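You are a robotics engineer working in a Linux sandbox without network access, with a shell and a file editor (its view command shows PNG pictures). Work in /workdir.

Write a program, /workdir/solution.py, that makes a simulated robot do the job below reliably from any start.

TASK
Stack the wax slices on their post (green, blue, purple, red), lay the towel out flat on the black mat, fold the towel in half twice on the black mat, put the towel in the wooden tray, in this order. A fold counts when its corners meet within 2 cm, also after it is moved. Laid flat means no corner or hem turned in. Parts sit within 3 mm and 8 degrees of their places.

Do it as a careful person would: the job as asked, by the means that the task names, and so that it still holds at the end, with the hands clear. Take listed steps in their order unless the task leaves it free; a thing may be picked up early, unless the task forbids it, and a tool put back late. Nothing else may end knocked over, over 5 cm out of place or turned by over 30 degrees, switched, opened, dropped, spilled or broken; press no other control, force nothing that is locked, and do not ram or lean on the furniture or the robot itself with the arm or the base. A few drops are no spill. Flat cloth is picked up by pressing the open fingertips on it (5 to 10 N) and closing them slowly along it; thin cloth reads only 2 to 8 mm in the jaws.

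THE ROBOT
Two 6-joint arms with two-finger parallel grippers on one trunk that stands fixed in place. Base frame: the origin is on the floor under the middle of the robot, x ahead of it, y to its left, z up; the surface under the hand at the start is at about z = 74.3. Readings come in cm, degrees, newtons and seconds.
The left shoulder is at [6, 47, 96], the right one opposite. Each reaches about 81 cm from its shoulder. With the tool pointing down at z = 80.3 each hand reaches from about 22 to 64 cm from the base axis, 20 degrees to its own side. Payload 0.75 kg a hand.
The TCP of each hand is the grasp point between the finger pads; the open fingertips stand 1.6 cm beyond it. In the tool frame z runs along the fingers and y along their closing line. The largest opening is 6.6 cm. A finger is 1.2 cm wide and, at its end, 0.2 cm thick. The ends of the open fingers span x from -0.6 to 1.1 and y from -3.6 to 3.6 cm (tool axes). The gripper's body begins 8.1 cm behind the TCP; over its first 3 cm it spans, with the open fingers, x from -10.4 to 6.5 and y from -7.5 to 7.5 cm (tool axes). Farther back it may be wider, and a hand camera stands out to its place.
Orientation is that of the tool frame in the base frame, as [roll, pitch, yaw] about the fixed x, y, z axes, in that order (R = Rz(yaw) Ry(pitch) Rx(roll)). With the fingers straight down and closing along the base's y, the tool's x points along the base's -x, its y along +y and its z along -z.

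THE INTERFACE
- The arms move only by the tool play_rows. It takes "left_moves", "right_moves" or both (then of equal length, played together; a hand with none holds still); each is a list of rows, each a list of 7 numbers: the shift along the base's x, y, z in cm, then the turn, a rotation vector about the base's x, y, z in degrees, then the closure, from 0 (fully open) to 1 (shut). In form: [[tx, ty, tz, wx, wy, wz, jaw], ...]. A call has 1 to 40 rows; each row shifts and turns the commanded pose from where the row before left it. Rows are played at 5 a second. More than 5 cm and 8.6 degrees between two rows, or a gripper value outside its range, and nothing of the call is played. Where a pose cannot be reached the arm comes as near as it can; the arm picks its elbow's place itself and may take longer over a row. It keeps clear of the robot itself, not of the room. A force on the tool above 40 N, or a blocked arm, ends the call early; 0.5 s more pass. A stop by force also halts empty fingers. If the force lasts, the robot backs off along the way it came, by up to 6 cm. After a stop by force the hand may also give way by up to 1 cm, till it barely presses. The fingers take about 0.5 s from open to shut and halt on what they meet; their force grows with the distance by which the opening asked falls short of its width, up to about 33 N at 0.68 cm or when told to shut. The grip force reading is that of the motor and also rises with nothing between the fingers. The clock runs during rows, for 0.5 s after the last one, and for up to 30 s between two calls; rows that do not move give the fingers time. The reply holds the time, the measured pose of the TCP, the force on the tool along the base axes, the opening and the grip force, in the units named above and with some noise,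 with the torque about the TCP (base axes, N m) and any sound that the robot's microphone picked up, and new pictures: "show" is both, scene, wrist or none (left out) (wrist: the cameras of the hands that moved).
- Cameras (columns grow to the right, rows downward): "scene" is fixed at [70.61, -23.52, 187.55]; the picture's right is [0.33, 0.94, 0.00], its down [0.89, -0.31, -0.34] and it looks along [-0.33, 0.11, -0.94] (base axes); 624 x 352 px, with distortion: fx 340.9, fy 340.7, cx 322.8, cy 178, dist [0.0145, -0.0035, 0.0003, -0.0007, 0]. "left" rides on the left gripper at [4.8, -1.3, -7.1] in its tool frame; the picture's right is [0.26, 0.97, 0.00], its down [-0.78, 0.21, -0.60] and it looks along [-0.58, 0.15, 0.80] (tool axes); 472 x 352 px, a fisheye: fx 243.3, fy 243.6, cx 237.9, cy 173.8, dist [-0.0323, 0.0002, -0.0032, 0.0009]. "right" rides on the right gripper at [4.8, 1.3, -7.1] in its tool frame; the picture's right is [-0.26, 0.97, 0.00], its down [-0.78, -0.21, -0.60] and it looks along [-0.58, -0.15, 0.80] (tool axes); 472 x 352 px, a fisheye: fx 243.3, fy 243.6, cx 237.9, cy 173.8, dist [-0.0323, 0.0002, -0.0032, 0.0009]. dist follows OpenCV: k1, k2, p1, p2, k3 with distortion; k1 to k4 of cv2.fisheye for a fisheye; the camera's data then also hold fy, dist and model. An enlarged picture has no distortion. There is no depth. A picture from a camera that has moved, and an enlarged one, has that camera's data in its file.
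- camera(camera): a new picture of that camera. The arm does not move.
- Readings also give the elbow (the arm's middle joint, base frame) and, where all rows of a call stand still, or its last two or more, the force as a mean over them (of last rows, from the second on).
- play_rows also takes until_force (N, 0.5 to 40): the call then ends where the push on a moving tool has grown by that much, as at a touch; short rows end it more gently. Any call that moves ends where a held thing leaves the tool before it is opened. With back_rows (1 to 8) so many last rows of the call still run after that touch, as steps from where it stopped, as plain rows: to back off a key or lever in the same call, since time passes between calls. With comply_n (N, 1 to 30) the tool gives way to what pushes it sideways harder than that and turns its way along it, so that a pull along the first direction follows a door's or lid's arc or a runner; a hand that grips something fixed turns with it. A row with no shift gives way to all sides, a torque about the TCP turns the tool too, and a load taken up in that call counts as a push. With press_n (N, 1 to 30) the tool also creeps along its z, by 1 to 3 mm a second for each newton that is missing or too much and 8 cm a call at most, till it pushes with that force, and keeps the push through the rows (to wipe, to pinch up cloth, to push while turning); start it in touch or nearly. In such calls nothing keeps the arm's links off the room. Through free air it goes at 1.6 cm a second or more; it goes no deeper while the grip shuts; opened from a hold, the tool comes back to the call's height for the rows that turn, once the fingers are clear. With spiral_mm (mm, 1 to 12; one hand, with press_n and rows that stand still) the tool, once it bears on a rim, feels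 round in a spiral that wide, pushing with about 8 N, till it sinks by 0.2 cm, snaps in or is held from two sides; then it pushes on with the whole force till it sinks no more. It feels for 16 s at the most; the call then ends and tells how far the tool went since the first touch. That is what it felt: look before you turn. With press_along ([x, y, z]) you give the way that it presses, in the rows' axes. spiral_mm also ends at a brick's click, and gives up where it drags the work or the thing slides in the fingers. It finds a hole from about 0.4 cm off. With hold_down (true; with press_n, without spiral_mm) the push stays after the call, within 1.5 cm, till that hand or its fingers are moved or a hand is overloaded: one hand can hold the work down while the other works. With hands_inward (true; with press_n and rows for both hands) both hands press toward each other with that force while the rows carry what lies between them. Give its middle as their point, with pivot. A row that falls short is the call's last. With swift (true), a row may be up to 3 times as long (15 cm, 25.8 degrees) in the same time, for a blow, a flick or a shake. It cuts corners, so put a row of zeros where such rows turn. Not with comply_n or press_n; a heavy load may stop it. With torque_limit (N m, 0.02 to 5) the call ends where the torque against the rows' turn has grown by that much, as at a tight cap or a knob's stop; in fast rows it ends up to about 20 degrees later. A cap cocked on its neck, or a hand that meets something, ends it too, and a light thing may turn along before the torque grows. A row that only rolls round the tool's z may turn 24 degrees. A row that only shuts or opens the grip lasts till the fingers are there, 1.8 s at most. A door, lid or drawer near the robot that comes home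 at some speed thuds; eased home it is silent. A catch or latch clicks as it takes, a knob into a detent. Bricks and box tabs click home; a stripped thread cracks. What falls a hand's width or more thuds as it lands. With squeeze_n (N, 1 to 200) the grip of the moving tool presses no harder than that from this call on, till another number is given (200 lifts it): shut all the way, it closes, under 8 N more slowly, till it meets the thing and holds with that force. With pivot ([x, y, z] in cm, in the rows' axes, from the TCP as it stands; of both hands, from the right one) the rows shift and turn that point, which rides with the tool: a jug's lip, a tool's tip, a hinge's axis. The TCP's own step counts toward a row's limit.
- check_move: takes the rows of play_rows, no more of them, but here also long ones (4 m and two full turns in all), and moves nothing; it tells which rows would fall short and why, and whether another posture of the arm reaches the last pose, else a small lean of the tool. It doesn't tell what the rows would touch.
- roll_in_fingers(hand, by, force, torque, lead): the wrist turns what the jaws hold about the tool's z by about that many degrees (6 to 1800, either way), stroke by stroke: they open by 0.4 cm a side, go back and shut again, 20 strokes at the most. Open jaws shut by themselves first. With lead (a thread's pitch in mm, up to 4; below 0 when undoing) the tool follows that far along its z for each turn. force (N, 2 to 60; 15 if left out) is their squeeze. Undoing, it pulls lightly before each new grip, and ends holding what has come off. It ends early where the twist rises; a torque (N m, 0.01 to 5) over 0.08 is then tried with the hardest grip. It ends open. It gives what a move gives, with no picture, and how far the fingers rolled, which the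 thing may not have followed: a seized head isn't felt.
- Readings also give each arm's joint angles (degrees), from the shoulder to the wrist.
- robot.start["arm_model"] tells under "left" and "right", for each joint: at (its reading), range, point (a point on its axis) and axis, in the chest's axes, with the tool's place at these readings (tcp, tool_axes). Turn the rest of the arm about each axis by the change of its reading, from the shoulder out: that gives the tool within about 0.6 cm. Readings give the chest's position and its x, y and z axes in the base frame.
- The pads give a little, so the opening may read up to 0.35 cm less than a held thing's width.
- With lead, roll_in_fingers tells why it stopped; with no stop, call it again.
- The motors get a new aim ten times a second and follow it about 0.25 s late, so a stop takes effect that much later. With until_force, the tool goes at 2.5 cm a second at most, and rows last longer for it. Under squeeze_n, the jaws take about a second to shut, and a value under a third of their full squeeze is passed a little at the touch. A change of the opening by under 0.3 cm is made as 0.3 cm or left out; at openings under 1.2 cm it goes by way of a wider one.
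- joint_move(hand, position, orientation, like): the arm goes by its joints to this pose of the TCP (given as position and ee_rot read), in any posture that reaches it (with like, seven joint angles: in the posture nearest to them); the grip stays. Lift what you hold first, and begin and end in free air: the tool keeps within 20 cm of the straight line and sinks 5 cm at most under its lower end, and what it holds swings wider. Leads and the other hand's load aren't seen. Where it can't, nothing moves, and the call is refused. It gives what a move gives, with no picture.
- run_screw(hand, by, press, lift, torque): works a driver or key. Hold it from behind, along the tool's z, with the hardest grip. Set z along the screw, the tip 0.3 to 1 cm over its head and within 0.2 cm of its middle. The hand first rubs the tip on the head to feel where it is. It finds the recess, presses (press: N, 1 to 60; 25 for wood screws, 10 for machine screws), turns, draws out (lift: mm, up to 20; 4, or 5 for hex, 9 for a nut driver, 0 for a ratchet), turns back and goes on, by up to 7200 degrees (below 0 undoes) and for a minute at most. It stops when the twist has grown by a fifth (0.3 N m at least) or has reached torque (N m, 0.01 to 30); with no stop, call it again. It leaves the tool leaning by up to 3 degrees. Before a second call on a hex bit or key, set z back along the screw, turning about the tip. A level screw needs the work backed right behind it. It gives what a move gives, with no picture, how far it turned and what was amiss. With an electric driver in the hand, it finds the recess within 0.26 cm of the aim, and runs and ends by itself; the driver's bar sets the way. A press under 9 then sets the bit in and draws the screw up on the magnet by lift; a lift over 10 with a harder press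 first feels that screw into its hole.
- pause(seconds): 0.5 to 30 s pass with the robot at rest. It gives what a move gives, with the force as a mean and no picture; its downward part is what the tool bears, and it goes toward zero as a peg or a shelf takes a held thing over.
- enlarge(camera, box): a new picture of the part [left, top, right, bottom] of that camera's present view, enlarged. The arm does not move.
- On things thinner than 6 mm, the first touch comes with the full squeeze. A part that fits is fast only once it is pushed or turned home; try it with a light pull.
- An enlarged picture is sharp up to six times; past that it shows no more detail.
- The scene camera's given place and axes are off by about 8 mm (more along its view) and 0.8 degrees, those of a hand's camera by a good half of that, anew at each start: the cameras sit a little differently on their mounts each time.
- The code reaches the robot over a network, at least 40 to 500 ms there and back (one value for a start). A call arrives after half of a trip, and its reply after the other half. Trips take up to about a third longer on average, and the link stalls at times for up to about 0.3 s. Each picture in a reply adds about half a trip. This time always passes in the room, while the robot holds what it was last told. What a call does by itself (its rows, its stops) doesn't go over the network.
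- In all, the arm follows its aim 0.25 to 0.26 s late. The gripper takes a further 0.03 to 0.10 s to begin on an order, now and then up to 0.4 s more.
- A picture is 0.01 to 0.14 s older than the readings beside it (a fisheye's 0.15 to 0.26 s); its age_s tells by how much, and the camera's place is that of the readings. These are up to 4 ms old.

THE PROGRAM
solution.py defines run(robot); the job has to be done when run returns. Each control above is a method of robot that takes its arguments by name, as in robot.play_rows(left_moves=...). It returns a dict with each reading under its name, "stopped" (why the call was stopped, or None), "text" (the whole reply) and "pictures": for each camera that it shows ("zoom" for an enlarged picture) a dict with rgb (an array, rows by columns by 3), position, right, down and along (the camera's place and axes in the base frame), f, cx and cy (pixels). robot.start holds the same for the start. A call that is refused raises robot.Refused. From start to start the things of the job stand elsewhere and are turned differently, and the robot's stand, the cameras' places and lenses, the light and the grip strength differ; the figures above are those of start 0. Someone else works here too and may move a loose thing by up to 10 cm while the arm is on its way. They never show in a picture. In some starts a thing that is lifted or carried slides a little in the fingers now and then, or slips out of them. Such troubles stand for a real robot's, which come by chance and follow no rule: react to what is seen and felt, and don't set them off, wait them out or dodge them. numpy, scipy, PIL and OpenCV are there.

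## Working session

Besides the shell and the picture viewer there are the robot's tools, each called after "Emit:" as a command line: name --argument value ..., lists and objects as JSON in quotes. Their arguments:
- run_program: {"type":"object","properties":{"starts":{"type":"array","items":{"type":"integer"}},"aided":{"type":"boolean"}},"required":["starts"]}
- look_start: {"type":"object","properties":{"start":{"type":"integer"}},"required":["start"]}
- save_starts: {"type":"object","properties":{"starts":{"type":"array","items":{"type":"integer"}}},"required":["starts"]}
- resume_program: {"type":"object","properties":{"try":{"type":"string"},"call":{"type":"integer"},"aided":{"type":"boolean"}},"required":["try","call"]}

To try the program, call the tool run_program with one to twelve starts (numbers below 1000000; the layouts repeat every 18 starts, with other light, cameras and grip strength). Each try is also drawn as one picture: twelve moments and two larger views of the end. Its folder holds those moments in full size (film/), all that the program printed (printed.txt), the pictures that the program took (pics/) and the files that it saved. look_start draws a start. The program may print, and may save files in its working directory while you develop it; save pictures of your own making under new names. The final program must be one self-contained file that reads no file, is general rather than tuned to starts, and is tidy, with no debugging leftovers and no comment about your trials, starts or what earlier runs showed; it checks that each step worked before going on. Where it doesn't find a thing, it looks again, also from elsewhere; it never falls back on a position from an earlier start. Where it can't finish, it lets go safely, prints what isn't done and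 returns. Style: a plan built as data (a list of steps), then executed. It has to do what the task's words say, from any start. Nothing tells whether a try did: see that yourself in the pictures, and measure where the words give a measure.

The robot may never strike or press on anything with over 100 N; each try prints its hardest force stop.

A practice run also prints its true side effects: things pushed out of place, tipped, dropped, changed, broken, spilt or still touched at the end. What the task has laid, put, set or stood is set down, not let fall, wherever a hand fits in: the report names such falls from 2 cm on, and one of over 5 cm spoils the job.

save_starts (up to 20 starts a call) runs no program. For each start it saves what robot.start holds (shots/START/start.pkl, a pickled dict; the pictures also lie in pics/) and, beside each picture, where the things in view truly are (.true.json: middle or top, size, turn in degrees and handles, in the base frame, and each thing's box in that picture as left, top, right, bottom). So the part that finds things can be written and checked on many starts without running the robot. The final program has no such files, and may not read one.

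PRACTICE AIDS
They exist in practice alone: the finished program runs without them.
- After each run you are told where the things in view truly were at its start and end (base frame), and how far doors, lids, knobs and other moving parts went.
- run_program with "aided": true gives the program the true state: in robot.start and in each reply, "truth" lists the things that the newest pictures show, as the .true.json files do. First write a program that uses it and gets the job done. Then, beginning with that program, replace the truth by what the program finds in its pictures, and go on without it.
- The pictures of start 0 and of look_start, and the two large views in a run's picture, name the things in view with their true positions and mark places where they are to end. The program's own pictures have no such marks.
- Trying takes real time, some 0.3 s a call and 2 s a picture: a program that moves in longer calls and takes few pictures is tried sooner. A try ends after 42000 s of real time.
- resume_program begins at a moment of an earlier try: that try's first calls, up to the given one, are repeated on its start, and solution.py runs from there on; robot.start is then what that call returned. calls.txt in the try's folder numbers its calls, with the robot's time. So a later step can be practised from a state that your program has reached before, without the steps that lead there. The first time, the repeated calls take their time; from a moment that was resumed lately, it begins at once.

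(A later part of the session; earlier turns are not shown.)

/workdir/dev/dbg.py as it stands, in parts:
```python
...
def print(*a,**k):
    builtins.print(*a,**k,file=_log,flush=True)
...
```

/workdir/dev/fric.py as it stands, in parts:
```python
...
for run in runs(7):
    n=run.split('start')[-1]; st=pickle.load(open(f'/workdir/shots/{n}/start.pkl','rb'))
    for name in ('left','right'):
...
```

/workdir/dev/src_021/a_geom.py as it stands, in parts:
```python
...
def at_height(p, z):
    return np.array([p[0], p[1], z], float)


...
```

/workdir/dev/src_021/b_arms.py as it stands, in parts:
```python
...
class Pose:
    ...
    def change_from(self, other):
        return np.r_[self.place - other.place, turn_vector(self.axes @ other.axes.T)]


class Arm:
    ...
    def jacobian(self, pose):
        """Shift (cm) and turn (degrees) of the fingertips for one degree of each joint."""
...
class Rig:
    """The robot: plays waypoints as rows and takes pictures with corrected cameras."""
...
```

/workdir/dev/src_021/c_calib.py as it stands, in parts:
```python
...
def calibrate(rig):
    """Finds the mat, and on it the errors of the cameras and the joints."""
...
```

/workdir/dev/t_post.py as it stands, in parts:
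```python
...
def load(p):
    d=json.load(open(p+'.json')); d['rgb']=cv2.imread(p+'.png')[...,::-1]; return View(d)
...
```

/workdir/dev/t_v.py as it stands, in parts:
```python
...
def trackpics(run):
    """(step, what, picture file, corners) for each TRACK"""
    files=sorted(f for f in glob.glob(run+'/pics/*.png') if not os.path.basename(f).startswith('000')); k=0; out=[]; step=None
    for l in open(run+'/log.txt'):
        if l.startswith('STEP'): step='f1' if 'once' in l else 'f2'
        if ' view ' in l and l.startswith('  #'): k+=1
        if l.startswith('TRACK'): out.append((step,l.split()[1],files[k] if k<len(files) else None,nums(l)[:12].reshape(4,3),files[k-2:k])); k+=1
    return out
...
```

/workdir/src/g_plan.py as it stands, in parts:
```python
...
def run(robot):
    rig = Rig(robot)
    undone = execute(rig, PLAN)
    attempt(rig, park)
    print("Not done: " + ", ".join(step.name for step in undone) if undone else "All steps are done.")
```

Emit:
run_program --starts '[108,109,110,111,112,113,114,115,116,117,118,119]'

```text
start 108: the program ran to its end; ended at 960 s after 577 calls; force stops 0; side effects: none; picture: runs/022_start108/film.png
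truly, at the start (base frame, cm): stepped ring post middle [26.9, 22.3, 78.7], turned 158.0 degrees; wax ring slice middle [36.7, 22.1, 74.6], turned -35.0 degrees; wax ring slice middle [36.1, 32.0, 74.6], turned -65.0 degrees; wax ring slice middle [40.1, 39.3, 74.6], turned 171.0 degrees; wax ring slice middle [27.9, 38.3, 74.6], turned -97.0 degrees; towel middle [58.0, 34.2, 76.0], its own corners [[52.6, 45.3, 78.3], [48.8, 29.0, 79.6], [64.9, 23.2, 78.2], [69.0, 41.7, 74.7]], 38% lying open; black mat top [48.5, -5.0, 74.3], turned -90.0 degrees; wooden tray top [48.5, -45.9, 74.5], turned -98.0 degrees; washing tub middle [58.2, 34.2, 76.5], turned -101.0 degrees
truly, at the end (base frame, cm): stepped ring post middle [27.1, 22.0, 78.7], turned 159.0 degrees; wax ring slice middle [27.1, 22.0, 76.1], turned -45.0 degrees; wax ring slice middle [27.1, 22.0, 77.9], turned -95.0 degrees; wax ring slice middle [27.1, 22.0, 79.7], turned 133.0 degrees; wax ring slice middle [27.1, 22.0, 81.5], turned 143.0 degrees; towel middle [45.3, -46.4, 75.8], its own corners [[38.7, -38.4, 74.8], [38.4, -38.3, 75.4], [38.9, -37.0, 75.5], [38.9, -38.3, 76.6]], 27% lying open; black mat top [48.5, -5.0, 74.3], turned -90.0 degrees; wooden tray top [48.5, -46.3, 74.5], turned -98.0 degrees; wooden tray middle [48.5, -46.3, 75.2], turned -98.0 degrees; red tape gun middle [44.9, 78.5, 76.9], turned 10.0 degrees
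Done: find the black mat
Done: find the tray, the post and the towel
Done: stack the green slice
Done: stack the blue slice
Done: stack the purple slice
Not yet: stack the red slice
Done: stack the red slice
Done: lay the towel out flat
The corners at the left hand are 1.6 cm apart (0 hidden).
The corners at the right hand are 1.5 cm apart (0 hidden).
Done: fold the towel once
The corners at the left hand are 1.6 cm apart (0 hidden).
Done: fold the towel again
The corners at the right hand are 5.0 cm apart (0 hidden).
Not yet: put the towel in the tray
Done: lay the towel out flat
The corners at the left hand are 0.4 cm apart (0 hidden).
The corners at the right hand are 2.0 cm apart (0 hidden).
Not yet: fold the towel once
Done: lay the towel out flat
The corners at the left hand are 0.9 cm apart (0 hidden).
The corners at the right hand are 0.7 cm apart (0 hidden).
Done: fold the towel once
The corners at the left hand are 1.5 cm apart (1 hidden).
Done: fold the towel again
The corners at the right hand are 1.5 cm apart (1 hidden).
Done: put the towel in the tray
All steps are done.

start 109: the program ran to its end; ended at 759 s after 491 calls; force stops 0; side effects: none; picture: runs/022_start109/film.png
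truly, at the start (base frame, cm): stepped ring post middle [40.6, 28.2, 78.7], turned 93.0 degrees; wax ring slice middle [38.7, 52.4, 74.6], turned 159.0 degrees; wax ring slice middle [34.0, 38.8, 74.6], turned -140.0 degrees; wax ring slice middle [35.9, 46.5, 74.6], turned 55.0 degrees; wax ring slice middle [42.6, 42.0, 74.6], turned 164.0 degrees; towel middle [65.2, 38.6, 76.0], its own corners [[54.7, 45.0, 78.3], [60.4, 29.2, 79.6], [77.0, 33.1, 78.2], [70.4, 50.8, 74.7]], 38% lying open; black mat top [53.5, 0.0, 74.3], turned -90.0 degrees; wooden tray top [47.7, -40.9, 74.5], turned -100.0 degrees; washing tub middle [65.4, 38.7, 76.5], turned -68.0 degrees
truly, at the end (base frame, cm): stepped ring post middle [40.6, 28.2, 78.7], turned 93.0 degrees; wax ring slice middle [40.5, 28.2, 76.1], turned 136.0 degrees; wax ring slice middle [40.6, 28.2, 77.9], turned -166.0 degrees; wax ring slice middle [40.6, 28.1, 79.7], turned 27.0 degrees; wax ring slice middle [40.5, 28.2, 81.5], turned 142.0 degrees; towel middle [44.9, -41.1, 75.8], its own corners [[39.7, -31.7, 74.8], [40.0, -32.0, 75.4], [39.4, -31.6, 76.0], [38.9, -32.7, 76.9]], 28% lying open; black mat top [53.5, 0.0, 74.3], turned -90.0 degrees; wooden tray top [47.7, -40.9, 74.5], turned -100.0 degrees; wooden tray middle [47.7, -40.9, 75.2], turned -100.0 degrees; red tape gun middle [49.9, 83.5, 76.9], turned 10.0 degrees
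Done: find the black mat
Done: find the tray, the post and the towel
Done: stack the green slice
Done: stack the blue slice
Done: stack the purple slice
Done: stack the red slice
Done: lay the towel out flat
The corners at the left hand are 1.3 cm apart (0 hidden).
The corners at the right hand are 1.5 cm apart (0 hidden).
Done: fold the towel once
The corners at the left hand are 2.3 cm apart (1 hidden).
Not yet: fold the towel again
Done: lay the towel out flat
The corners at the left hand are 0.0 cm apart (1 hidden).
The corners at the right hand are 1.5 cm apart (0 hidden).
Done: fold the towel once
Not yet: fold the towel again
The corners at the left hand are 0.4 cm apart (0 hidden).
The corners at the right hand are 1.2 cm apart (0 hidden).
The corners at the left hand are 1.4 cm apart (1 hidden).
Done: fold the towel again
The corners at the right hand are 1.2 cm apart (1 hidden).
Done: put the towel in the tray
All steps are done.

start 110: the program ran to its end; ended at 7000 s after 3361 calls; force stops 0; side effects: none; picture: runs/022_start110/film.png
truly, at the start (base frame, cm): stepped ring post middle [38.9, 26.3, 78.7], turned 0.0 degrees; wax ring slice middle [45.3, 42.4, 74.6], turned 171.0 degrees; wax ring slice middle [39.1, 48.8, 74.6], turned 129.0 degrees; wax ring slice middle [30.4, 25.7, 74.6], turned -126.0 degrees; wax ring slice middle [39.8, 34.8, 74.6], turned 164.0 degrees; towel middle [62.5, 30.8, 76.0], its own corners [[55.5, 40.9, 78.3], [54.2, 24.2, 79.6], [70.9, 20.9, 78.2], [72.3, 39.8, 74.7]], 38% lying open; black mat top [53.5, -5.0, 74.3], turned -90.0 degrees; wooden tray top [50.4, -45.8, 74.5], turned -95.0 degrees; washing tub middle [62.7, 30.8, 76.5], turned -93.0 degrees
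truly, at the end (base frame, cm): stepped ring post middle [39.6, 26.0, 78.7], turned 0.0 degrees; wax ring slice middle [39.6, 26.1, 76.1], turned 149.0 degrees; wax ring slice middle [39.6, 26.0, 77.9], turned 92.0 degrees; wax ring slice middle [39.6, 26.1, 79.7], turned -119.0 degrees; wax ring slice middle [39.7, 26.1, 81.5], turned 145.0 degrees; towel middle [39.8, -7.2, 75.0], its own corners [[34.5, 10.5, 74.6], [31.2, 11.3, 74.5], [34.1, -23.7, 75.2], [35.4, -25.7, 74.6]], 54% lying open; black mat top [53.5, -5.0, 74.3], turned -90.0 degrees; wooden tray top [50.4, -45.8, 74.5], turned -95.0 degrees; wooden tray middle [50.4, -45.8, 75.2], turned -95.0 degrees; red tape gun middle [49.9, 78.5, 76.9], turned 10.0 degrees
t hand are 1.3 cm apart (0 hidden).
Not yet: fold the towel once
Done: lay the towel out flat
The corners at the left hand are 1.2 cm apart (0 hidden).
The corners at the right hand are 1.1 cm apart (0 hidden).
Done: fold the towel once
The corners at the left hand are 2.0 cm apart (0 hidden).
Not yet: fold the towel again
Not yet: lay the towel out flat
Done: lay the towel out flat
The corners at the left hand are 1.4 cm apart (1 hidden).
The corners at the right hand are 1.5 cm apart (0 hidden).
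Done: fold the towel once
Not yet: fold the towel again
The corners at the left hand are 0.6 cm apart (0 hidden).
The corners at the right hand are 0.0 cm apart (1 hidden).
The corners at the left hand are 3.2 cm apart (0 hidden).
Not yet: fold the towel again
Done: lay the towel out flat
The corners at the left hand are 2.5 cm apart (1 hidden).
The corners at the right hand are 2.0 cm apart (0 hidden).
Not yet: fold the towel once
Done: lay the towel out flat
The corners at the left hand are 2.3 cm apart (1 hidden).
The corners at the right hand are 3.1 cm apart (0 hidden).
Not yet: fold the towel once
Done: lay the towel out flat
Not yet: fold the towel once
Done: lay the towel out flat
The corners at the left hand are 0.4 cm apart (0 hidden).
The corners at the right hand are 0.9 cm apart (0 hidden).
Done: fold the towel once
The corners at the left hand are 5.0 cm apart (0 hidden).
Not yet: fold the towel again
Done: lay the towel out flat
The corners at the left hand are 1.8 cm apart (1 hidden).
The corners at the right hand are 1.2 cm apart (0 hidden).
Not yet: fold the towel once
Done: lay the towel out flat
Not yet: fold the towel once
Not yet: lay the towel out flat
Done: lay the towel out flat
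The corners at the left hand are 2.2 cm apart (0 hidden).
The corners at the right hand are 0.7 cm apart (0 hidden).
Not yet: fold the towel once
Done: lay the towel out flat
The corners at the left hand are 2.1 cm apart (1 hidden).
The corners at the right hand are 1.6 cm apart (0 hidden).
Not yet: fold the towel once
Done: lay the towel out flat
The corners at the left hand are 2.3 cm apart (1 hidden).
The corners at the right hand are 1.5 cm apart (0 hidden).
Not yet: fold the towel once
Done: lay the towel out flat
The corners at the left hand are 3.0 cm apart (1 hidden).
The corners at the right hand are 2.4 cm apart (0 hidden).
Not yet: fold the towel once
Not done: lay the towel out flat, fold the towel once, fold the towel again, put the towel in the tray

start 111: the program ran to its end; ended at 1138 s after 700 calls; force stops 0; side effects: none; picture: runs/022_start111/film.png
truly, at the start (base frame, cm): stepped ring post middle [32.0, 20.3, 78.7], turned -123.0 degrees; wax ring slice middle [38.8, 35.0, 74.6], turned -143.0 degrees; wax ring slice middle [27.4, 40.7, 74.6], turned -116.0 degrees; wax ring slice middle [30.6, 34.8, 74.6], turned -62.0 degrees; wax ring slice middle [34.6, 29.0, 74.6], turned 113.0 degrees; towel middle [55.2, 28.1, 76.0], its own corners [[49.0, 38.7, 78.3], [46.4, 22.2, 79.6], [62.8, 17.6, 78.2], [65.6, 36.4, 74.7]], 38% lying open; black mat top [48.5, -10.0, 74.3], turned -90.0 degrees; wooden tray top [40.7, -48.4, 74.5], turned -76.0 degrees; washing tub middle [55.4, 28.1, 76.5], turned -97.0 degrees; red tape gun middle [44.9, 73.5, 76.9], turned 10.0 degrees
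truly, at the end (base frame, cm): stepped ring post middle [32.0, 20.1, 78.7], turned -123.0 degrees; wax ring slice middle [32.0, 20.1, 76.1], turned -168.0 degrees; wax ring slice middle [32.0, 20.1, 77.9], turned -153.0 degrees; wax ring slice middle [32.0, 20.1, 79.7], turned -85.0 degrees; wax ring slice middle [32.0, 20.1, 81.5], turned 86.0 degrees; towel middle [43.7, -47.8, 75.8], its own corners [[35.7, -40.7, 75.3], [35.7, -40.8, 74.8], [35.0, -41.5, 76.5], [35.4, -40.6, 75.9]], 28% lying open; black mat top [48.5, -10.0, 74.3], turned -90.0 degrees; wooden tray top [40.8, -48.6, 74.5], turned -76.0 degrees; wooden tray middle [40.8, -48.6, 75.2], turned -76.0 degrees; red tape gun middle [44.9, 73.5, 76.9], turned 10.0 degrees
truly, parts that move: white carton right wall turns from 90 (shut) to 0 (open) degrees: 2 at the start, 2 to 2 on the way, 2 at the end; white carton back bottom flap turns from 90 (shut) to 0 (open) degrees: 0 at the start, 0 to 0 on the way, 0 at the end
Done: find the black mat
Done: find the tray, the post and the towel
Done: stack the green slice
Done: stack the blue slice
Done: stack the purple slice
Done: stack the red slice
Done: lay the towel out flat
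The corners at the left hand are 0.5 cm apart (0 hidden).
The corners at the right hand are 1.1 cm apart (0 hidden).
Done: fold the towel once
The corners at the left hand are 2.0 cm apart (1 hidden).
Not yet: fold the towel again
Done: lay the towel out flat
The corners at the left hand are 0.5 cm apart (0 hidden).
The corners at the right hand are 1.8 cm apart (0 hidden).
Done: fold the towel once
The corners at the left hand are 1.8 cm apart (1 hidden).
Not yet: fold the towel again
Done: lay the towel out flat
The corners at the left hand are 0.0 cm apart (1 hidden).
The corners at the right hand are 1.4 cm apart (0 hidden).
Done: fold the towel once
The corners at the left hand are 1.0 cm apart (2 hidden).
Done: fold the towel again
The corners at the right hand are 1.1 cm apart (1 hidden).
Done: put the towel in the tray
All steps are done.

start 112: the program ran to its end; ended at 514 s after 283 calls; force stops 0; side effects: none; picture: runs/022_start112/film.png
truly, at the start (base frame, cm): stepped ring post middle [40.0, 40.5, 78.7], turned -20.0 degrees; wax ring slice middle [43.8, 26.2, 74.6], turned 173.0 degrees; wax ring slice middle [38.8, 31.0, 74.6], turned 81.0 degrees; wax ring slice middle [45.0, 51.4, 74.6], turned 156.0 degrees; wax ring slice middle [36.3, 51.6, 74.6], turned -17.0 degrees; towel middle [61.9, 37.9, 76.0], its own corners [[57.5, 49.3, 78.3], [52.3, 33.4, 79.6], [67.8, 26.3, 78.2], [73.5, 44.3, 74.7]], 38% lying open; black mat top [53.5, 0.0, 74.3], turned -90.0 degrees; wooden tray top [46.9, -40.7, 74.5], turned -82.0 degrees
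truly, at the end (base frame, cm): stepped ring post middle [40.0, 40.5, 78.7], turned -20.0 degrees; wax ring slice middle [40.1, 40.5, 76.1], turned 157.0 degrees; wax ring slice middle [40.1, 40.5, 77.9], turned 95.0 degrees; wax ring slice middle [40.0, 40.5, 79.7], turned 138.0 degrees; wax ring slice middle [40.1, 40.5, 81.5], turned -35.0 degrees; towel middle [45.2, -41.5, 75.7], its own corners [[37.3, -34.2, 74.8], [37.9, -33.4, 75.2], [38.2, -33.3, 75.9], [37.3, -34.7, 76.4]], 27% lying open; black mat top [53.5, 0.0, 74.3], turned -90.0 degrees; wooden tray top [47.0, -41.0, 74.5], turned -82.0 degrees; wooden tray middle [47.0, -41.0, 75.2], turned -82.0 degrees; red tape gun middle [49.9, 83.5, 76.9], turned 10.0 degrees
Done: find the black mat
Done: find the tray, the post and the towel
Done: stack the green slice
Done: stack the blue slice
Done: stack the purple slice
Done: stack the red slice
Done: lay the towel out flat
The corners at the left hand are 0.8 cm apart (0 hidden).
The corners at the right hand are 1.5 cm apart (0 hidden).
Done: fold the towel once
The corners at the left hand are 0.9 cm apart (0 hidden).
Done: fold the towel again
The corners at the right hand are 1.7 cm apart (0 hidden).
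Done: put the towel in the tray
All steps are done.

start 113: the program ran to its end; ended at 1128 s after 710 calls; force stops 2, the hardest at 40 N; side effects: none; picture: runs/022_start113/film.png
truly, at the start (base frame, cm): stepped ring post middle [41.0, 26.3, 78.7], turned -98.0 degrees; wax ring slice middle [41.2, 39.4, 74.6], turned 124.0 degrees; wax ring slice middle [35.3, 46.8, 74.6], turned -45.0 degrees; wax ring slice middle [32.5, 24.0, 74.6], turned -74.0 degrees; wax ring slice middle [34.5, 34.7, 74.6], turned -5.0 degrees; towel middle [61.3, 33.6, 76.0], its own corners [[53.0, 42.6, 78.3], [54.1, 25.9, 79.6], [71.1, 25.0, 78.2], [69.7, 43.9, 74.7]], 38% lying open; black mat top [53.5, -5.0, 74.3], turned -90.0 degrees; wooden tray top [45.5, -45.2, 74.5], turned -105.0 degrees; washing tub middle [61.5, 33.6, 76.5], turned -84.0 degrees
truly, at the end (base frame, cm): stepped ring post middle [41.0, 26.4, 78.7], turned -97.0 degrees; wax ring slice middle [41.0, 26.3, 76.1], turned 105.0 degrees; wax ring slice middle [41.1, 26.4, 77.9], turned -76.0 degrees; wax ring slice middle [41.1, 26.4, 79.7], turned 41.0 degrees; wax ring slice middle [41.0, 26.4, 81.5], turned -44.0 degrees; towel middle [43.0, -46.5, 75.7], its own corners [[37.6, -37.2, 74.9], [38.0, -37.0, 75.4], [38.4, -36.1, 76.0], [38.9, -37.1, 76.5]], 28% lying open; black mat top [53.5, -5.0, 74.3], turned -90.0 degrees; wooden tray top [45.2, -46.6, 74.5], turned -104.0 degrees; wooden tray middle [45.2, -46.6, 75.2], turned -104.0 degrees; red tape gun middle [49.9, 78.5, 76.9], turned 10.0 degrees
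Done: find the black mat
Done: find the tray, the post and the towel
Done: stack the green slice
Done: stack the blue slice
Done: stack the purple slice
Done: stack the red slice
Done: lay the towel out flat
The corners at the left hand are 0.0 cm apart (1 hidden).
The corners at the right hand are 1.5 cm apart (0 hidden).
Done: fold the towel once
The corners at the left hand are 1.7 cm apart (0 hidden).
Done: fold the towel again
The corners at the right hand are 2.3 cm apart (0 hidden).
Not yet: put the towel in the tray
Done: lay the towel out flat
The corners at the left hand are 0.6 cm apart (0 hidden).
The corners at the right hand are 1.6 cm apart (0 hidden).
Done: fold the towel once
The corners at the left hand are 1.0 cm apart (1 hidden).
Done: fold the towel again
The corners at the right hand are 1.9 cm apart (0 hidden).
Not yet: put the towel in the tray
Done: lay the towel out flat
The corners at the left hand are 0.0 cm apart (1 hidden).
The corners at the right hand are 1.7 cm apart (0 hidden).
Done: fold the towel once
The corners at the left hand are 1.2 cm apart (1 hidden).
Done: fold the towel again
The corners at the right hand are 1.4 cm apart (0 hidden).
Done: put the towel in the tray
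All steps are done.

start 114: the program ran to its end; ended at 439 s after 298 calls; force stops 0; side effects: none; picture: runs/022_start114/film.png
truly, at the start (base frame, cm): stepped ring post middle [34.8, 27.1, 78.7], turned -86.0 degrees; wax ring slice middle [38.6, 43.4, 74.6], turned 118.0 degrees; wax ring slice middle [30.4, 45.9, 74.6], turned -50.0 degrees; wax ring slice middle [38.2, 37.3, 74.6], turned 42.0 degrees; wax ring slice middle [26.5, 22.1, 74.6], turned 29.0 degrees; towel middle [54.8, 32.9, 76.0], its own corners [[47.0, 42.4, 78.3], [47.1, 25.7, 79.6], [64.0, 23.8, 78.2], [63.8, 42.7, 74.7]], 38% lying open; black mat top [48.5, -5.0, 74.3], turned -90.0 degrees; wooden tray top [46.3, -43.1, 74.5], turned -86.0 degrees; washing tub middle [55.0, 32.9, 76.5], turned -88.0 degrees
truly, at the end (base frame, cm): stepped ring post middle [35.0, 27.0, 78.7], turned -86.0 degrees; wax ring slice middle [35.0, 27.0, 76.1], turned 90.0 degrees; wax ring slice middle [35.0, 27.0, 77.9], turned -80.0 degrees; wax ring slice middle [35.1, 27.0, 79.7], turned 24.0 degrees; wax ring slice middle [35.1, 27.0, 81.5], turned 43.0 degrees; towel middle [43.3, -44.1, 75.7], its own corners [[35.8, -36.4, 74.8], [36.3, -36.2, 75.3], [36.2, -35.2, 75.8], [35.7, -36.7, 76.9]], 28% lying open; black mat top [48.5, -5.0, 74.3], turned -90.0 degrees; wooden tray top [46.3, -43.4, 74.5], turned -86.0 degrees; wooden tray middle [46.3, -43.4, 75.2], turned -86.0 degrees; red tape gun middle [44.9, 78.5, 76.9], turned 10.0 degrees
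Done: find the black mat
Done: find the tray, the post and the towel
Done: stack the green slice
Done: stack the blue slice
Done: stack the purple slice
Done: stack the red slice
Done: lay the towel out flat
The corners at the left hand are 0.0 cm apart (1 hidden).
The corners at the right hand are 1.3 cm apart (0 hidden).
Done: fold the towel once
The corners at the left hand are 1.3 cm apart (1 hidden).
Done: fold the towel again
The corners at the right hand are 1.7 cm apart (1 hidden).
Done: put the towel in the tray
All steps are done.

start 115: the program ran to its end; ended at 5296 s after 3293 calls; force stops 3, the hardest at 50 N; side effects: none; picture: runs/022_start115/film.png
truly, at the start (base frame, cm): stepped ring post middle [28.7, 19.0, 78.7], turned -78.0 degrees; wax ring slice middle [34.4, 41.5, 74.6], turned 149.0 degrees; wax ring slice middle [37.3, 30.6, 74.6], turned -170.0 degrees; wax ring slice middle [31.5, 33.7, 74.6], turned -9.0 degrees; wax ring slice middle [39.8, 22.0, 74.6], turned -68.0 degrees; towel middle [56.2, 27.8, 76.0], its own corners [[50.4, 38.6, 78.3], [47.3, 22.1, 79.6], [63.6, 17.0, 78.2], [66.9, 35.7, 74.7]], 38% lying open; black mat top [48.5, -10.0, 74.3], turned -90.0 degrees; wooden tray top [53.3, -49.6, 74.5], turned -71.0 degrees; washing tub middle [56.4, 27.8, 76.5], turned -99.0 degrees
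truly, at the end (base frame, cm): stepped ring post middle [28.5, 18.9, 78.7], turned -79.0 degrees; wax ring slice middle [28.5, 18.9, 76.1], turned 113.0 degrees; wax ring slice middle [28.5, 18.9, 77.9], turned 171.0 degrees; wax ring slice middle [28.5, 18.9, 79.7], turned -34.0 degrees; wax ring slice middle [28.5, 18.9, 81.5], turned -112.0 degrees; towel middle [37.8, -1.3, 75.6], its own corners [[32.0, 6.0, 75.1], [31.8, 7.2, 74.6], [32.1, 7.1, 76.6], [32.2, 9.7, 74.6]], 29% lying open; black mat top [48.5, -10.0, 74.3], turned -90.0 degrees; wooden tray top [53.4, -49.7, 74.5], turned -72.0 degrees; red tape gun middle [44.9, 73.5, 76.9], turned 10.0 degrees; wooden tray middle [53.4, -49.7, 75.2], turned -72.0 degrees
truly, parts that move: white carton right bottom flap turns from 90 (shut) to 0 (open) degrees: -0 at the start, -0 to -0 on the way, -0 at the end; white carton back bottom flap turns from 90 (shut) to 0 (open) degrees: 0 at the start, 0 to 0 on the way, 0 at the end
 hidden).
Done: fold the towel once
The corners at the left hand are 2.8 cm apart (1 hidden).
Not yet: fold the towel again
Done: lay the towel out flat
The corners at the left hand are 1.2 cm apart (0 hidden).
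The corners at the right hand are 0.9 cm apart (0 hidden).
Done: fold the towel once
Not yet: fold the towel again
The corners at the left hand are 1.2 cm apart (0 hidden).
The corners at the right hand are 0.0 cm apart (1 hidden).
Not yet: fold the towel again
The corners at the left hand are 1.2 cm apart (0 hidden).
The corners at the right hand are 0.3 cm apart (0 hidden).
Not yet: fold the towel again
Done: lay the towel out flat
The corners at the left hand are 0.9 cm apart (0 hidden).
The corners at the right hand are 2.9 cm apart (0 hidden).
Not yet: fold the towel once
Done: lay the towel out flat
The corners at the left hand are 1.6 cm apart (0 hidden).
The corners at the right hand are 1.7 cm apart (0 hidden).
Done: fold the towel once
Not yet: fold the towel again
The corners at the left hand are 1.5 cm apart (0 hidden).
The corners at the right hand are 1.6 cm apart (0 hidden).
Not yet: fold the towel again
The corners at the left hand are 1.5 cm apart (0 hidden).
The corners at the right hand are 1.5 cm apart (0 hidden).
The corners at the left hand are 2.4 cm apart (1 hidden).
Not yet: fold the towel again
Done: lay the towel out flat
The corners at the left hand are 0.5 cm apart (0 hidden).
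The corners at the right hand are 2.5 cm apart (0 hidden).
Not yet: fold the towel once
Done: lay the towel out flat
The corners at the left hand are 1.8 cm apart (0 hidden).
The corners at the right hand are 1.6 cm apart (0 hidden).
Done: fold the towel once
Not yet: fold the towel again
The corners at the left hand are 1.9 cm apart (0 hidden).
The corners at the right hand are 1.7 cm apart (1 hidden).
Done: lay the towel out flat
The corners at the left hand are 0.7 cm apart (0 hidden).
The corners at the right hand are 1.7 cm apart (0 hidden).
Done: fold the towel once
Not yet: fold the towel again
The corners at the left hand are 0.9 cm apart (0 hidden).
The corners at the right hand are 1.2 cm apart (1 hidden).
Not yet: fold the towel again
The corners at the left hand are 1.0 cm apart (0 hidden).
The corners at the right hand are 1.0 cm apart (1 hidden).
The corners at the left hand are 4.0 cm apart (1 hidden).
Not yet: fold the towel again
Not done: lay the towel out flat, fold the towel once, fold the towel again, put the towel in the tray

start 116: the program ran to its end; ended at 897 s after 440 calls; force stops 0; side effects: none; picture: runs/022_start116/film.png
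truly, at the start (base frame, cm): stepped ring post middle [34.1, 28.8, 78.7], turned -85.0 degrees; wax ring slice middle [28.9, 42.5, 74.6], turned 179.0 degrees; wax ring slice middle [38.4, 51.4, 74.6], turned 84.0 degrees; wax ring slice middle [34.7, 40.7, 74.6], turned -142.0 degrees; wax ring slice middle [30.6, 50.2, 74.6], turned 107.0 degrees; towel middle [54.2, 36.4, 76.0], its own corners [[45.7, 45.3, 78.3], [47.1, 28.6, 79.6], [64.2, 28.0, 78.2], [62.4, 46.9, 74.7]], 38% lying open; black mat top [48.5, 0.0, 74.3], turned -90.0 degrees; wooden tray top [43.8, -38.3, 74.5], turned -90.0 degrees; washing tub middle [54.4, 36.4, 76.5], turned -83.0 degrees
truly, at the end (base frame, cm): stepped ring post middle [34.2, 28.8, 78.7], turned -85.0 degrees; wax ring slice middle [34.2, 28.8, 76.1], turned 159.0 degrees; wax ring slice middle [34.2, 28.8, 77.9], turned 59.0 degrees; wax ring slice middle [34.2, 28.8, 79.7], turned -166.0 degrees; wax ring slice middle [34.2, 28.7, 81.5], turned 69.0 degrees; towel middle [41.6, -39.2, 75.8], its own corners [[34.4, -31.1, 74.8], [34.9, -30.9, 75.3], [35.2, -30.5, 75.9], [34.6, -31.2, 76.7]], 27% lying open; black mat top [48.5, 0.0, 74.3], turned -90.0 degrees; wooden tray top [43.8, -38.7, 74.5], turned -90.0 degrees; wooden tray middle [43.8, -38.7, 75.2], turned -90.0 degrees; red tape gun middle [44.9, 83.5, 76.9], turned 10.0 degrees; washing tub middle [54.4, 36.4, 76.5], turned -83.0 degrees
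Done: find the black mat
Done: find the tray, the post and the towel
Done: stack the green slice
Done: stack the blue slice
Done: stack the purple slice
Done: stack the red slice
Done: lay the towel out flat
The corners at the left hand are 1.0 cm apart (1 hidden).
The corners at the right hand are 2.1 cm apart (0 hidden).
Not yet: fold the towel once
Done: lay the towel out flat
The corners at the left hand are 0.3 cm apart (0 hidden).
The corners at the right hand are 1.0 cm apart (0 hidden).
Done: fold the towel once
The corners at the left hand are 0.8 cm apart (1 hidden).
Done: fold the towel again
The corners at the right hand are 0.9 cm apart (1 hidden).
Done: put the towel in the tray
All steps are done.

start 117: the program ran to its end; ended at 888 s after 445 calls; force stops 1, the hardest at 40 N; side effects: none; picture: runs/022_start117/film.png
truly, at the start (base frame, cm): stepped ring post middle [30.8, 18.9, 78.7], turned -132.0 degrees; wax ring slice middle [38.1, 30.1, 74.6], turned -156.0 degrees; wax ring slice middle [30.9, 28.8, 74.6], turned 58.0 degrees; wax ring slice middle [34.5, 39.4, 74.6], turned 14.0 degrees; wax ring slice middle [27.7, 34.8, 74.6], turned 117.0 degrees; towel middle [55.3, 30.0, 76.0], its own corners [[49.2, 40.8, 78.3], [46.4, 24.2, 79.6], [62.8, 19.4, 78.2], [65.8, 38.1, 74.7]], 38% lying open; black mat top [48.5, -10.0, 74.3], turned -90.0 degrees; wooden tray top [46.7, -50.5, 74.5], turned -104.0 degrees; washing tub middle [55.5, 30.0, 76.5], turned -98.0 degrees; red tape gun middle [44.9, 73.5, 76.9], turned 10.0 degrees
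truly, at the end (base frame, cm): stepped ring post middle [31.2, 18.4, 78.7], turned -131.0 degrees; wax ring slice middle [31.2, 18.4, 76.1], turned 179.0 degrees; wax ring slice middle [31.2, 18.5, 77.9], turned 27.0 degrees; wax ring slice middle [31.2, 18.5, 79.7], turned -33.0 degrees; wax ring slice middle [31.2, 18.4, 81.5], turned 97.0 degrees; towel middle [44.0, -50.8, 75.8], its own corners [[39.1, -41.0, 75.4], [38.6, -40.9, 74.8], [38.7, -42.1, 76.6], [39.3, -41.1, 76.0]], 27% lying open; black mat top [48.5, -10.0, 74.3], turned -90.0 degrees; wooden tray top [46.6, -50.9, 74.5], turned -104.0 degrees; wooden tray middle [46.6, -50.9, 75.2], turned -104.0 degrees; red tape gun middle [44.9, 73.5, 76.9], turned 10.0 degrees
truly, parts that move: white carton right wall turns from 90 (shut) to 0 (open) degrees: 2 at the start, 2 to 2 on the way, 2 at the end
Done: find the black mat
Done: find the tray, the post and the towel
Done: stack the green slice
Done: stack the blue slice
Not yet: stack the purple slice
Done: stack the purple slice
Done: stack the red slice
Done: lay the towel out flat
The corners at the left hand are 1.2 cm apart (0 hidden).
The corners at the right hand are 4.3 cm apart (0 hidden).
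Not yet: fold the towel once
Done: lay the towel out flat
The corners at the left hand are 1.1 cm apart (0 hidden).
The corners at the right hand are 1.4 cm apart (0 hidden).
Done: fold the towel once
The corners at the left hand are 1.4 cm apart (0 hidden).
Done: fold the towel again
The corners at the right hand are 1.4 cm apart (1 hidden).
Done: put the towel in the tray
All steps are done.

start 118: the program ran to its end; ended at 688 s after 364 calls; force stops 0; side effects: none; picture: runs/022_start118/film.png
truly, at the start (base frame, cm): stepped ring post middle [29.2, 25.4, 78.7], turned -85.0 degrees; wax ring slice middle [38.6, 33.3, 74.6], turned 136.0 degrees; wax ring slice middle [34.9, 17.5, 74.6], turned -54.0 degrees; wax ring slice middle [29.0, 41.6, 74.6], turned 6.0 degrees; wax ring slice middle [29.2, 33.3, 74.6], turned -96.0 degrees; towel middle [55.4, 30.4, 76.0], its own corners [[51.7, 42.1, 78.3], [45.6, 26.5, 79.6], [60.7, 18.5, 78.2], [67.4, 36.2, 74.7]], 38% lying open; black mat top [48.5, -10.0, 74.3], turned -90.0 degrees; wooden tray top [40.3, -49.1, 74.5], turned -82.0 degrees; washing tub middle [55.6, 30.3, 76.5], turned -109.0 degrees; red tape gun middle [44.9, 73.5, 76.9], turned 10.0 degrees
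truly, at the end (base frame, cm): stepped ring post middle [29.5, 25.0, 78.7], turned -84.0 degrees; wax ring slice middle [29.5, 25.0, 76.1], turned 120.0 degrees; wax ring slice middle [29.5, 25.0, 77.9], turned -57.0 degrees; wax ring slice middle [29.5, 25.0, 79.7], turned -27.0 degrees; wax ring slice middle [29.5, 25.0, 81.5], turned 152.0 degrees; towel middle [42.0, -50.1, 75.8], its own corners [[34.0, -42.8, 75.4], [34.0, -42.9, 74.8], [34.3, -43.1, 76.5], [34.3, -42.0, 75.8]], 28% lying open; black mat top [48.5, -10.0, 74.3], turned -90.0 degrees; wooden tray top [40.5, -49.7, 74.5], turned -82.0 degrees; wooden tray middle [40.5, -49.7, 75.2], turned -82.0 degrees; red tape gun middle [44.9, 73.5, 76.9], turned 10.0 degrees
Done: find the black mat
Done: find the tray, the post and the towel
Done: stack the green slice
Done: stack the blue slice
Done: stack the purple slice
Done: stack the red slice
Not yet: lay the towel out flat
Done: lay the towel out flat
The corners at the left hand are 1.0 cm apart (0 hidden).
The corners at the right hand are 1.2 cm apart (0 hidden).
Done: fold the towel once
The corners at the left hand are 1.3 cm apart (2 hidden).
Done: fold the towel again
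The corners at the right hand are 1.1 cm apart (1 hidden).
Done: put the towel in the tray
All steps are done.

start 119: the program ran to its end; ended at 1393 s after 765 calls; force stops 0; side effects: none; picture: runs/022_start119/film.png
truly, at the start (base frame, cm): stepped ring post middle [45.0, 28.4, 78.7], turned -83.0 degrees; wax ring slice middle [49.3, 47.6, 74.6], turned 131.0 degrees; wax ring slice middle [41.1, 38.4, 74.6], turned 164.0 degrees; wax ring slice middle [38.9, 48.8, 74.6], turned 139.0 degrees; wax ring slice middle [46.8, 40.9, 74.6], turned -125.0 degrees; towel middle [67.8, 37.3, 76.0], its own corners [[59.1, 46.0, 78.3], [60.8, 29.3, 79.6], [77.9, 29.1, 78.2], [75.7, 47.9, 74.7]], 38% lying open; black mat top [58.5, 0.0, 74.3], turned -90.0 degrees; wooden tray top [56.6, -41.0, 74.5], turned -77.0 degrees
truly, at the end (base frame, cm): stepped ring post middle [45.2, 28.3, 78.7], turned -83.0 degrees; wax ring slice middle [45.2, 28.3, 76.1], turned 105.0 degrees; wax ring slice middle [45.2, 28.2, 77.9], turned 139.0 degrees; wax ring slice middle [45.1, 28.3, 79.7], turned 109.0 degrees; wax ring slice middle [45.1, 28.3, 81.5], turned -142.0 degrees; towel middle [54.7, -42.5, 75.8], its own corners [[45.5, -36.9, 75.5], [45.5, -37.0, 74.9], [46.4, -36.2, 76.8], [46.1, -35.2, 75.8]], 28% lying open; black mat top [58.5, 0.0, 74.3], turned -90.0 degrees; wooden tray top [56.8, -41.5, 74.5], turned -77.0 degrees; wooden tray middle [56.8, -41.5, 75.2], turned -77.0 degrees
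Done: find the black mat
Done: find the tray, the post and the towel
Done: stack the green slice
Done: stack the blue slice
Done: stack the purple slice
Done: stack the red slice
Done: lay the towel out flat
The corners at the left hand are 0.4 cm apart (0 hidden).
The corners at the right hand are 1.4 cm apart (0 hidden).
Done: fold the towel once
The corners at the left hand are 2.6 cm apart (0 hidden).
Not yet: fold the towel again
Not yet: lay the towel out flat
Done: lay the towel out flat
The corners at the left hand are 1.4 cm apart (1 hidden).
The corners at the right hand are 2.5 cm apart (0 hidden).
Not yet: fold the towel once
Done: lay the towel out flat
The corners at the left hand are 0.4 cm apart (0 hidden).
The corners at the right hand are 1.8 cm apart (0 hidden).
Done: fold the towel once
The corners at the left hand are 1.7 cm apart (1 hidden).
Done: fold the towel again
The corners at the right hand are 1.7 cm apart (0 hidden).
Done: put the towel in the tray
All steps are done.
```

```bash
cd /workdir/runs; for s in 110 115; do echo == $s; python3 - <<E
import re
o=''
for l in open('022_start$s/printed.txt'):
    m=re.match(r'The corners at the (\w)\w+ hand are (\S+) cm apart \((\d)',l)
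    if m: o+=f' {m[1]}{m[2]}/{m[3]}'
    elif 'flat' in l: o+='\n'+l.split(':')[0]
    else: o+=' ['+l.strip().replace('fold the towel ','').replace('Not yet:','NO').replace('Done:','ok')+']'
print(o)
E
ls 022_start$s/pics | wc -l; done; ls 022_start110/pics | sed -n 1,12p; sed -n 200,215p 022_start110/calls.txt; cat 022_start110/pics/$(ls 022_start110/pics | grep json | tail -1)
```

```text
== 110
 [ok find the black mat] [ok find the tray, the post and the towel] [ok stack the green slice] [NO stack the blue slice] [ok stack the blue slice] [NO stack the purple slice] [NO stack the purple slice] [ok stack the purple slice] [NO stack the red slice] [NO stack the red slice] [ok stack the red slice]
Done l2.1/1 r1.5/0 [NO once]
Done l2.8/1 r1.6/0 [NO once]
Done l3.0/0 r1.2/0 [NO once]
Done l3.3/1 r3.5/0 [NO once]
Done l2.7/1 r1.5/0 [NO once]
Done l4.4/0 r5.1/0 [NO once]
Done l1.9/1 r1.2/0 [NO once]
Done l2.4/1 r1.3/0 [NO once]
Done l1.2/0 r1.1/0 [ok once] l2.0/0 [NO again]
Not yet
Done l1.4/1 r1.5/0 [ok once] [NO again] l0.6/0 r0.0/1 l3.2/0 [NO again]
Done l2.5/1 r2.0/0 [NO once]
Done l2.3/1 r3.1/0 [NO once]
Done [NO once]
Done l0.4/0 r0.9/0 [ok once] l5.0/0 [NO again]
Done l1.8/1 r1.2/0 [NO once]
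Done [NO once]
Not yet
Done l2.2/0 r0.7/0 [NO once]
Done l2.1/1 r1.6/0 [NO once]
Done l2.3/1 r1.5/0 [NO once]
Done l3.0/1 r2.4/0 [NO once]
Not done
1984
== 115
 [ok find the black mat] [ok find the tray, the post and the towel] [ok stack the green slice] [ok stack the blue slice] [ok stack the purple slice] [ok stack the red slice]
Done l0.7/0 r2.6/0 [NO once]
Done l1.5/0 r1.8/0 [ok once] [NO again] l1.5/0 r2.2/1
Done l0.8/1 r2.4/0 [NO once]
Done l1.4/0 r1.4/0 [ok once] [NO again] l1.3/0 r1.5/0 [NO again] l1.3/0 r1.9/0 [NO again]
Done l1.5/0 r1.7/0 [ok once] [NO again] l1.5/0 r1.6/0 [NO again] l1.5/0 r4.6/0
Done l1.2/0 r2.4/0 [NO once]
Done l1.6/0 r2.2/0 [NO once]
Done l1.1/0 r1.6/0 [ok once] [NO again] l1.1/0 r2.5/0
Done l0.0/1 r1.0/0 [ok once] [NO again] l0.3/0 r4.7/0
Done l0.9/0 r2.5/0 [NO once]
Done l1.1/0 r1.8/0 [ok once] l2.4/1 [NO again]
Done l1.1/0 r1.2/0 [ok once] l2.2/1 [NO again]
Done l1.4/0 r1.8/0 [ok once] l3.2/0 [NO again]
Not yet
Done l1.8/0 r1.9/0 [NO once]
Done l1.2/0 r1.0/0 [ok once] l2.8/1 [NO again]
Done l1.2/0 r0.9/0 [ok once] [NO again] l1.2/0 r0.0/1 [NO again] l1.2/0 r0.3/0 [NO again]
Done l0.9/0 r2.9/0 [NO once]
Done l1.6/0 r1.7/0 [ok once] [NO again] l1.5/0 r1.6/0 [NO again] l1.5/0 r1.5/0 l2.4/1 [NO again]
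Done l0.5/0 r2.5/0 [NO once]
Done l1.8/0 r1.6/0 [ok once] [NO again] l1.9/0 r1.7/1
Done l0.7/0 r1.7/0 [ok once] [NO again] l0.9/0 r1.2/1 [NO again] l1.0/0 r1.0/1 l4.0/1 [NO again]
Not done
2268
000_left.json
000_left.png
000_right.json
000_right.png
000_scene.json
000_scene.png
002_scene.json
002_scene.png
005_left.json
005_left.png
007_left.json
007_left.png
200 325.7 s play_rows
201 327.0 s play_rows
202 329.2 s play_rows
203 330.7 s play_rows
204 335.8 s play_rows
205 338.2 s play_rows
206 343.6 s play_rows
207 345.6 s play_rows
208 347.1 s play_rows
209 349.1 s play_rows
210 351.7 s play_rows
211 355.6 s play_rows
212 356.0 s enlarge
213 361.5 s play_rows
214 361.9 s camera
215 362.4 s camera
{"position": [38.08, -26.03, 91.57], "right": [-0.9788, -0.1568, -0.1316], "down": [-0.2047, 0.7561, 0.6216], "along": [0.002, 0.6354, -0.7722], "f": 243.3, "cx": 237.9, "cy": 173.8, "fy": 243.6, "dist": [-0.0323, 0.0002, -0.0032, 0.0009], "model": "fisheye", "age_s": 0.235}
```

Emit:
save_starts --starts '[110,115]'

```text
shots/110: start.pkl, pics/000_scene.true.json, pics/000_right.true.json, pics/000_left.true.json
shots/115: start.pkl, pics/000_scene.true.json, pics/000_right.true.json, pics/000_left.true.json
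```

```bash
cd /workdir/runs; ls 022_start110/pics | grep png | sed 's/.png//' | tr '\n' ' ' | cut -c1-3000; cat ../dev/mont.py
```

```text
000_left 000_right 000_scene 002_scene 005_left 007_left 010_left 012_left 015_right 017_right 020_right 022_right 025_scene 026_zoom 027_scene 029_zoom 032_zoom 034_left 037_zoom 039_zoom 041_zoom 045_zoom 048_zoom 050_zoom 059_zoom 061_zoom 064_zoom 066_left 069_zoom 071_zoom 073_zoom 077_zoom 080_zoom 082_left 085_zoom 087_zoom 089_zoom 093_zoom 095_zoom 098_zoom 1009_zoom 1011_left 1012_right 1026_zoom 1028_left 1029_right 1043_zoom 1044_zoom 1046_left 1047_right 1053_left 1054_right 1060_zoom 1062_left 1063_right 1065_zoom 1066_zoom 1068_zoom 1070_zoom 1072_zoom 1073_zoom 1075_zoom 1076_zoom 1078_zoom 1079_zoom 107_zoom 1081_zoom 1082_zoom 1085_zoom 1086_zoom 1087_scene 1089_right 1096_zoom 1097_scene 1099_right 109_zoom 1106_zoom 1108_left 111_zoom 1121_zoom 1123_left 1124_right 1130_left 1136_left 1145_zoom 1147_left 114_left 1160_zoom 1162_left 1163_right 116_zoom 1177_zoom 1179_left 1180_right 118_zoom 1194_zoom 1196_left 1197_right 1203_left 1209_left 120_zoom 1222_zoom 1224_left 1225_right 1231_left 1237_left 124_zoom 1252_zoom 1254_left 1255_right 1268_zoom 1269_zoom 126_zoom 1271_left 1272_right 1278_left 1279_right 1285_zoom 1287_left 1288_right 1290_zoom 1291_zoom 1293_zoom 1294_zoom 1296_zoom 1297_zoom 1299_zoom 129_left 1300_zoom 1302_zoom 1303_zoom 1305_zoom 1306_zoom 1309_zoom 1310_zoom 1311_scene 1313_right 131_zoom 1321_zoom 1323_left 1336_zoom 1338_left 1339_right 133_zoom 1345_left 1359_zoom 135_zoom 1361_left 1362_right 1376_zoom 1377_zoom 1379_left 1380_right 1386_left 1387_right 1393_zoom 1395_left 1396_right 1398_zoom 1399_zoom 139_zoom 1401_zoom 1402_zoom 1404_zoom 1405_zoom 1407_zoom 1408_zoom 1410_zoom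 1411_zoom 1413_zoom 1414_zoom 1417_right 141_zoom 1424_left 1426_zoom 1428_zoom 1430_zoom 1432_zoom 1434_zoom 1436_zoom 1439_right 1445_zoom 1448_left 144_left 1450_zoom 1452_zoom 1454_zoom 1456_zoom 1458_zoom 1460_zoom 1463_zoom 1464_zoom 1465_zoom 1466_scene 1468_right 146_zoom 1475_zoom 1477_left 1487_zoom 1489_right 148_zoom 1502_zoom 1504_left 1505_right 150_zoom 1518_zoom 1520_left 1521_right 1528_left 1534_left 1547_zoom 1548_scene 154_zoom 1550_right 1557_zoom 1558_scene 1560_right 1567_zoom 1568_scene 156_zoom 1570_right 1577_zoom 1579_left 158_zoom 1592_zoom 1594_left 1595_right 1608_zoom 1610_left 1611_right 1624_zoom 1626_left 1627_right 1641_zoom 1643_left 1644_right 1657_zoom 1659_left 1660_right 1666_left 166_zoom 1672_left 1686_zoom 1687_scene 1689_right 168_zoom 1696_zoom 1698_left 170_zoom 1711_zoom 1713_left 1714_right 1720_left 1726_left 1739_zoom 173_left 1741_left 1742_right 1748_left 175_zoom 1762_zoom 1764_left 1765_right 1778_zoom 177_zoom 1780_left 1781_right 1794_zoom 1795_zoom 1797_left 1798_right 179_zoom 1804_left 1805_right 1811_zoom 1813_left 1814_right 1816_zoom 1817_zoom 1819_zoom 1820_zoom 1822_zoom 1823_zoom 1825_zoom 1826_zoom 1828_zoom 1829_zoom 182_left 1831_zoom 1832_zoom 1835_right 1846_zoom 1848_left 1849_right 184_zoom 1851_zoom 1852_zoom 1854_zoom 1855_zoom 1857_zoom 1858_zoo
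import sys,cv2,numpy as np,glob,os
def mont(files,out,cols=3,w=None,label=True):
    ims=[cv2.imread(f) if isinstance(f,str) else f for f in files]
    if w: ims=[cv2.resize(i,(w,int(i.shape[0]*w/i.shape[1])),interpolation=cv2.INTER_AREA) for i in ims]
    H=max(i.shape[0] for i in ims);W=max(i.shape[1] for i in ims)
    rows=(len(ims)+cols-1)//cols
    m=np.zeros((rows*H,min(cols,len(ims))*W,3),np.uint8)
    for k,i in enumerate(ims):
        i=i.copy()
        if label and isinstance(files[k],str): cv2.putText(i,os.path.basename(files[k])[:-4],(3,13),0,.45,(255,0,255),1)
        m[k//cols*H:k//cols*H+i.shape[0],k%cols*W:k%cols*W+i.shape[1]]=i
    cv2.imwrite(out,m)
if __name__=='__main__':
    mont(sys.argv[3:],'/workdir/dev/m.png',int(sys.argv[1]),int(sys.argv[2]) or None)
```

```bash
cd /workdir/runs/022_start110/pics; python3 ../../../dev/mont.py 4 420 1043_zoom.png 1053_left.png 1060_zoom.png 1062_left.png 1268_zoom.png 1278_left.png 1285_zoom.png 1287_left.png 1794_zoom.png 1804_left.png 1811_zoom.png 1813_left.png; cd /workdir/dev; cat > t_cal.py <<'E'
from lib import *
import json,types
def pic(f):
    d=json.load(open(f[:-4]+'.json')); d['rgb']=cv2.imread(f)[...,::-1].copy(); return d
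def pics(run): return sorted(glob.glob(run+'/pics/*.png'),key=lambda f:int(os.path.basename(f).split('_')[0]))
def calibrated(run,verbose=False):
    n=int(run.split('start')[-1]); start=pickle.load(open(f'/workdir/shots/{n}/start.pkl','rb')); P=iter(pics(run)[3:])
    robot=types.SimpleNamespace(start=start,camera=lambda camera:dict(pictures={camera:pic(next(P))}))
    rig=Rig(robot); rig.follow=lambda *a,**k:None
    import lib
    fj=lib.fit_joint_errors
    def fit(mat,s):
        m=fj(mat,s)
        if verbose:
            for a,r,seen in s:
                x=np.r_[m.middle-mat.middle,0,0,0,m.yaw-mat.yaw]; lever=seen.place-at_height(mat.middle,0)
                e=seen.change_from(r)+x+np.r_[np.cross(np.radians(x[3:]),lever),0,0,0]
                print('  ',a.name,e,'res',e-a.jacobian(r)@a.joint_errors)
        return m
    lib.fit_joint_errors=fit; ok=calibrate(rig); lib.fit_joint_errors=fj
    print(n,ok,'mat',rig.mat.middle,round(rig.mat.yaw,1),*[f'\n {a.name} cam {a.camera_error} joints {a.joint_errors}' for a in rig.arms]); return rig
if __name__=='__main__':
    for r in sys.argv[1:]: calibrated('/workdir/runs/022_start'+r,True)
E
python3 -W ignore t_cal.py 110 115
```

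```text
   left [ 0.26 -0.99 -0.19 -2.9  -0.32  3.27] res [-0.07 -0.05  0.06 -0.07 -0.26 -0.01]
   left [ 0.52 -0.65 -0.05 -3.11  0.06  3.39] res [ 0.28  0.24  0.14  0.25 -0.09  0.3 ]
   left [ 0.06 -1.14 -0.61 -2.55 -0.68  3.9 ] res [-0.2  -0.28 -0.19 -0.25 -0.06  0.13]
   left [ 0.08 -0.78 -0.68 -2.46 -0.66  3.39] res [-0.23  0.15 -0.25 -0.14 -0.04 -0.11]
   right [-0.54 -0.45  0.5   0.77  3.14 -1.13] res [ 0.07  0.08  0.04 -0.    0.01 -0.06]
   right [-0.47 -0.58  0.35  1.1   3.53 -1.45] res [-0.06 -0.12 -0.    0.14  0.36  0.17]
   right [-0.55 -0.39  0.43  0.85  3.06 -2.15] res [ 0.   -0.01  0.    0.14  0.01  0.05]
   right [-0.53 -0.39  0.59  0.61  3.24 -1.63] res [ 0.14 -0.01  0.14 -0.17  0.1  -0.04]
110 True mat [53.11 -4.98] 0.6 
 left cam [0. 0. 0.] joints [ 0.07  0.2   0.42 -1.12 -2.8  -3.44] 
 right cam [ 0.41  0.24 -0.02] joints [-1.13 -0.26 -0.39  2.69  2.46  0.25]
   left [-1.    0.22  0.09  4.82 -3.87 -5.32] res [-0.07  0.04  0.09  0.11 -0.16  0.01]
   left [-1.06  0.07  0.14  5.12 -4.06 -5.7 ] res [-0.05  0.04 -0.01  0.1  -0.19 -0.03]
   left [-0.73  0.34  0.16  4.05 -2.78 -7.07] res [ 0.02  0.03 -0.03  0.03  0.05 -0.04]
   left [-0.78  0.28  0.18  4.04 -2.86 -5.85] res [-0.07 -0.1   0.01 -0.04  0.02  0.01]
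   right [-0.55  0.06 -0.25  1.45  3.09  0.78] res [ 0.04 -0.15 -0.   -0.1   0.16  0.04]
   right [-0.26  0.29 -0.01  1.34  2.23 -0.08] res [ 0.13  0.21  0.24  0.05 -0.09 -0.01]
   right [-0.54  0.06 -0.38  1.27  3.01 -0.41] res [ 0.07 -0.08 -0.16 -0.05  0.27  0.01]
   right [-0.73  0.28 -0.31  1.63  2.98  0.39] res [-0.08  0.01 -0.12  0.09  0.07  0.04]
115 True mat [ 47.41 -10.  ] -0.4 
 left cam [-0.07  0.32  0.12] joints [-2.42 -0.25  0.12  4.82  1.77  3.71] 
 right cam [0. 0. 0.] joints [-0.81  0.33  0.06  3.09  0.85 -1.7 ]
```

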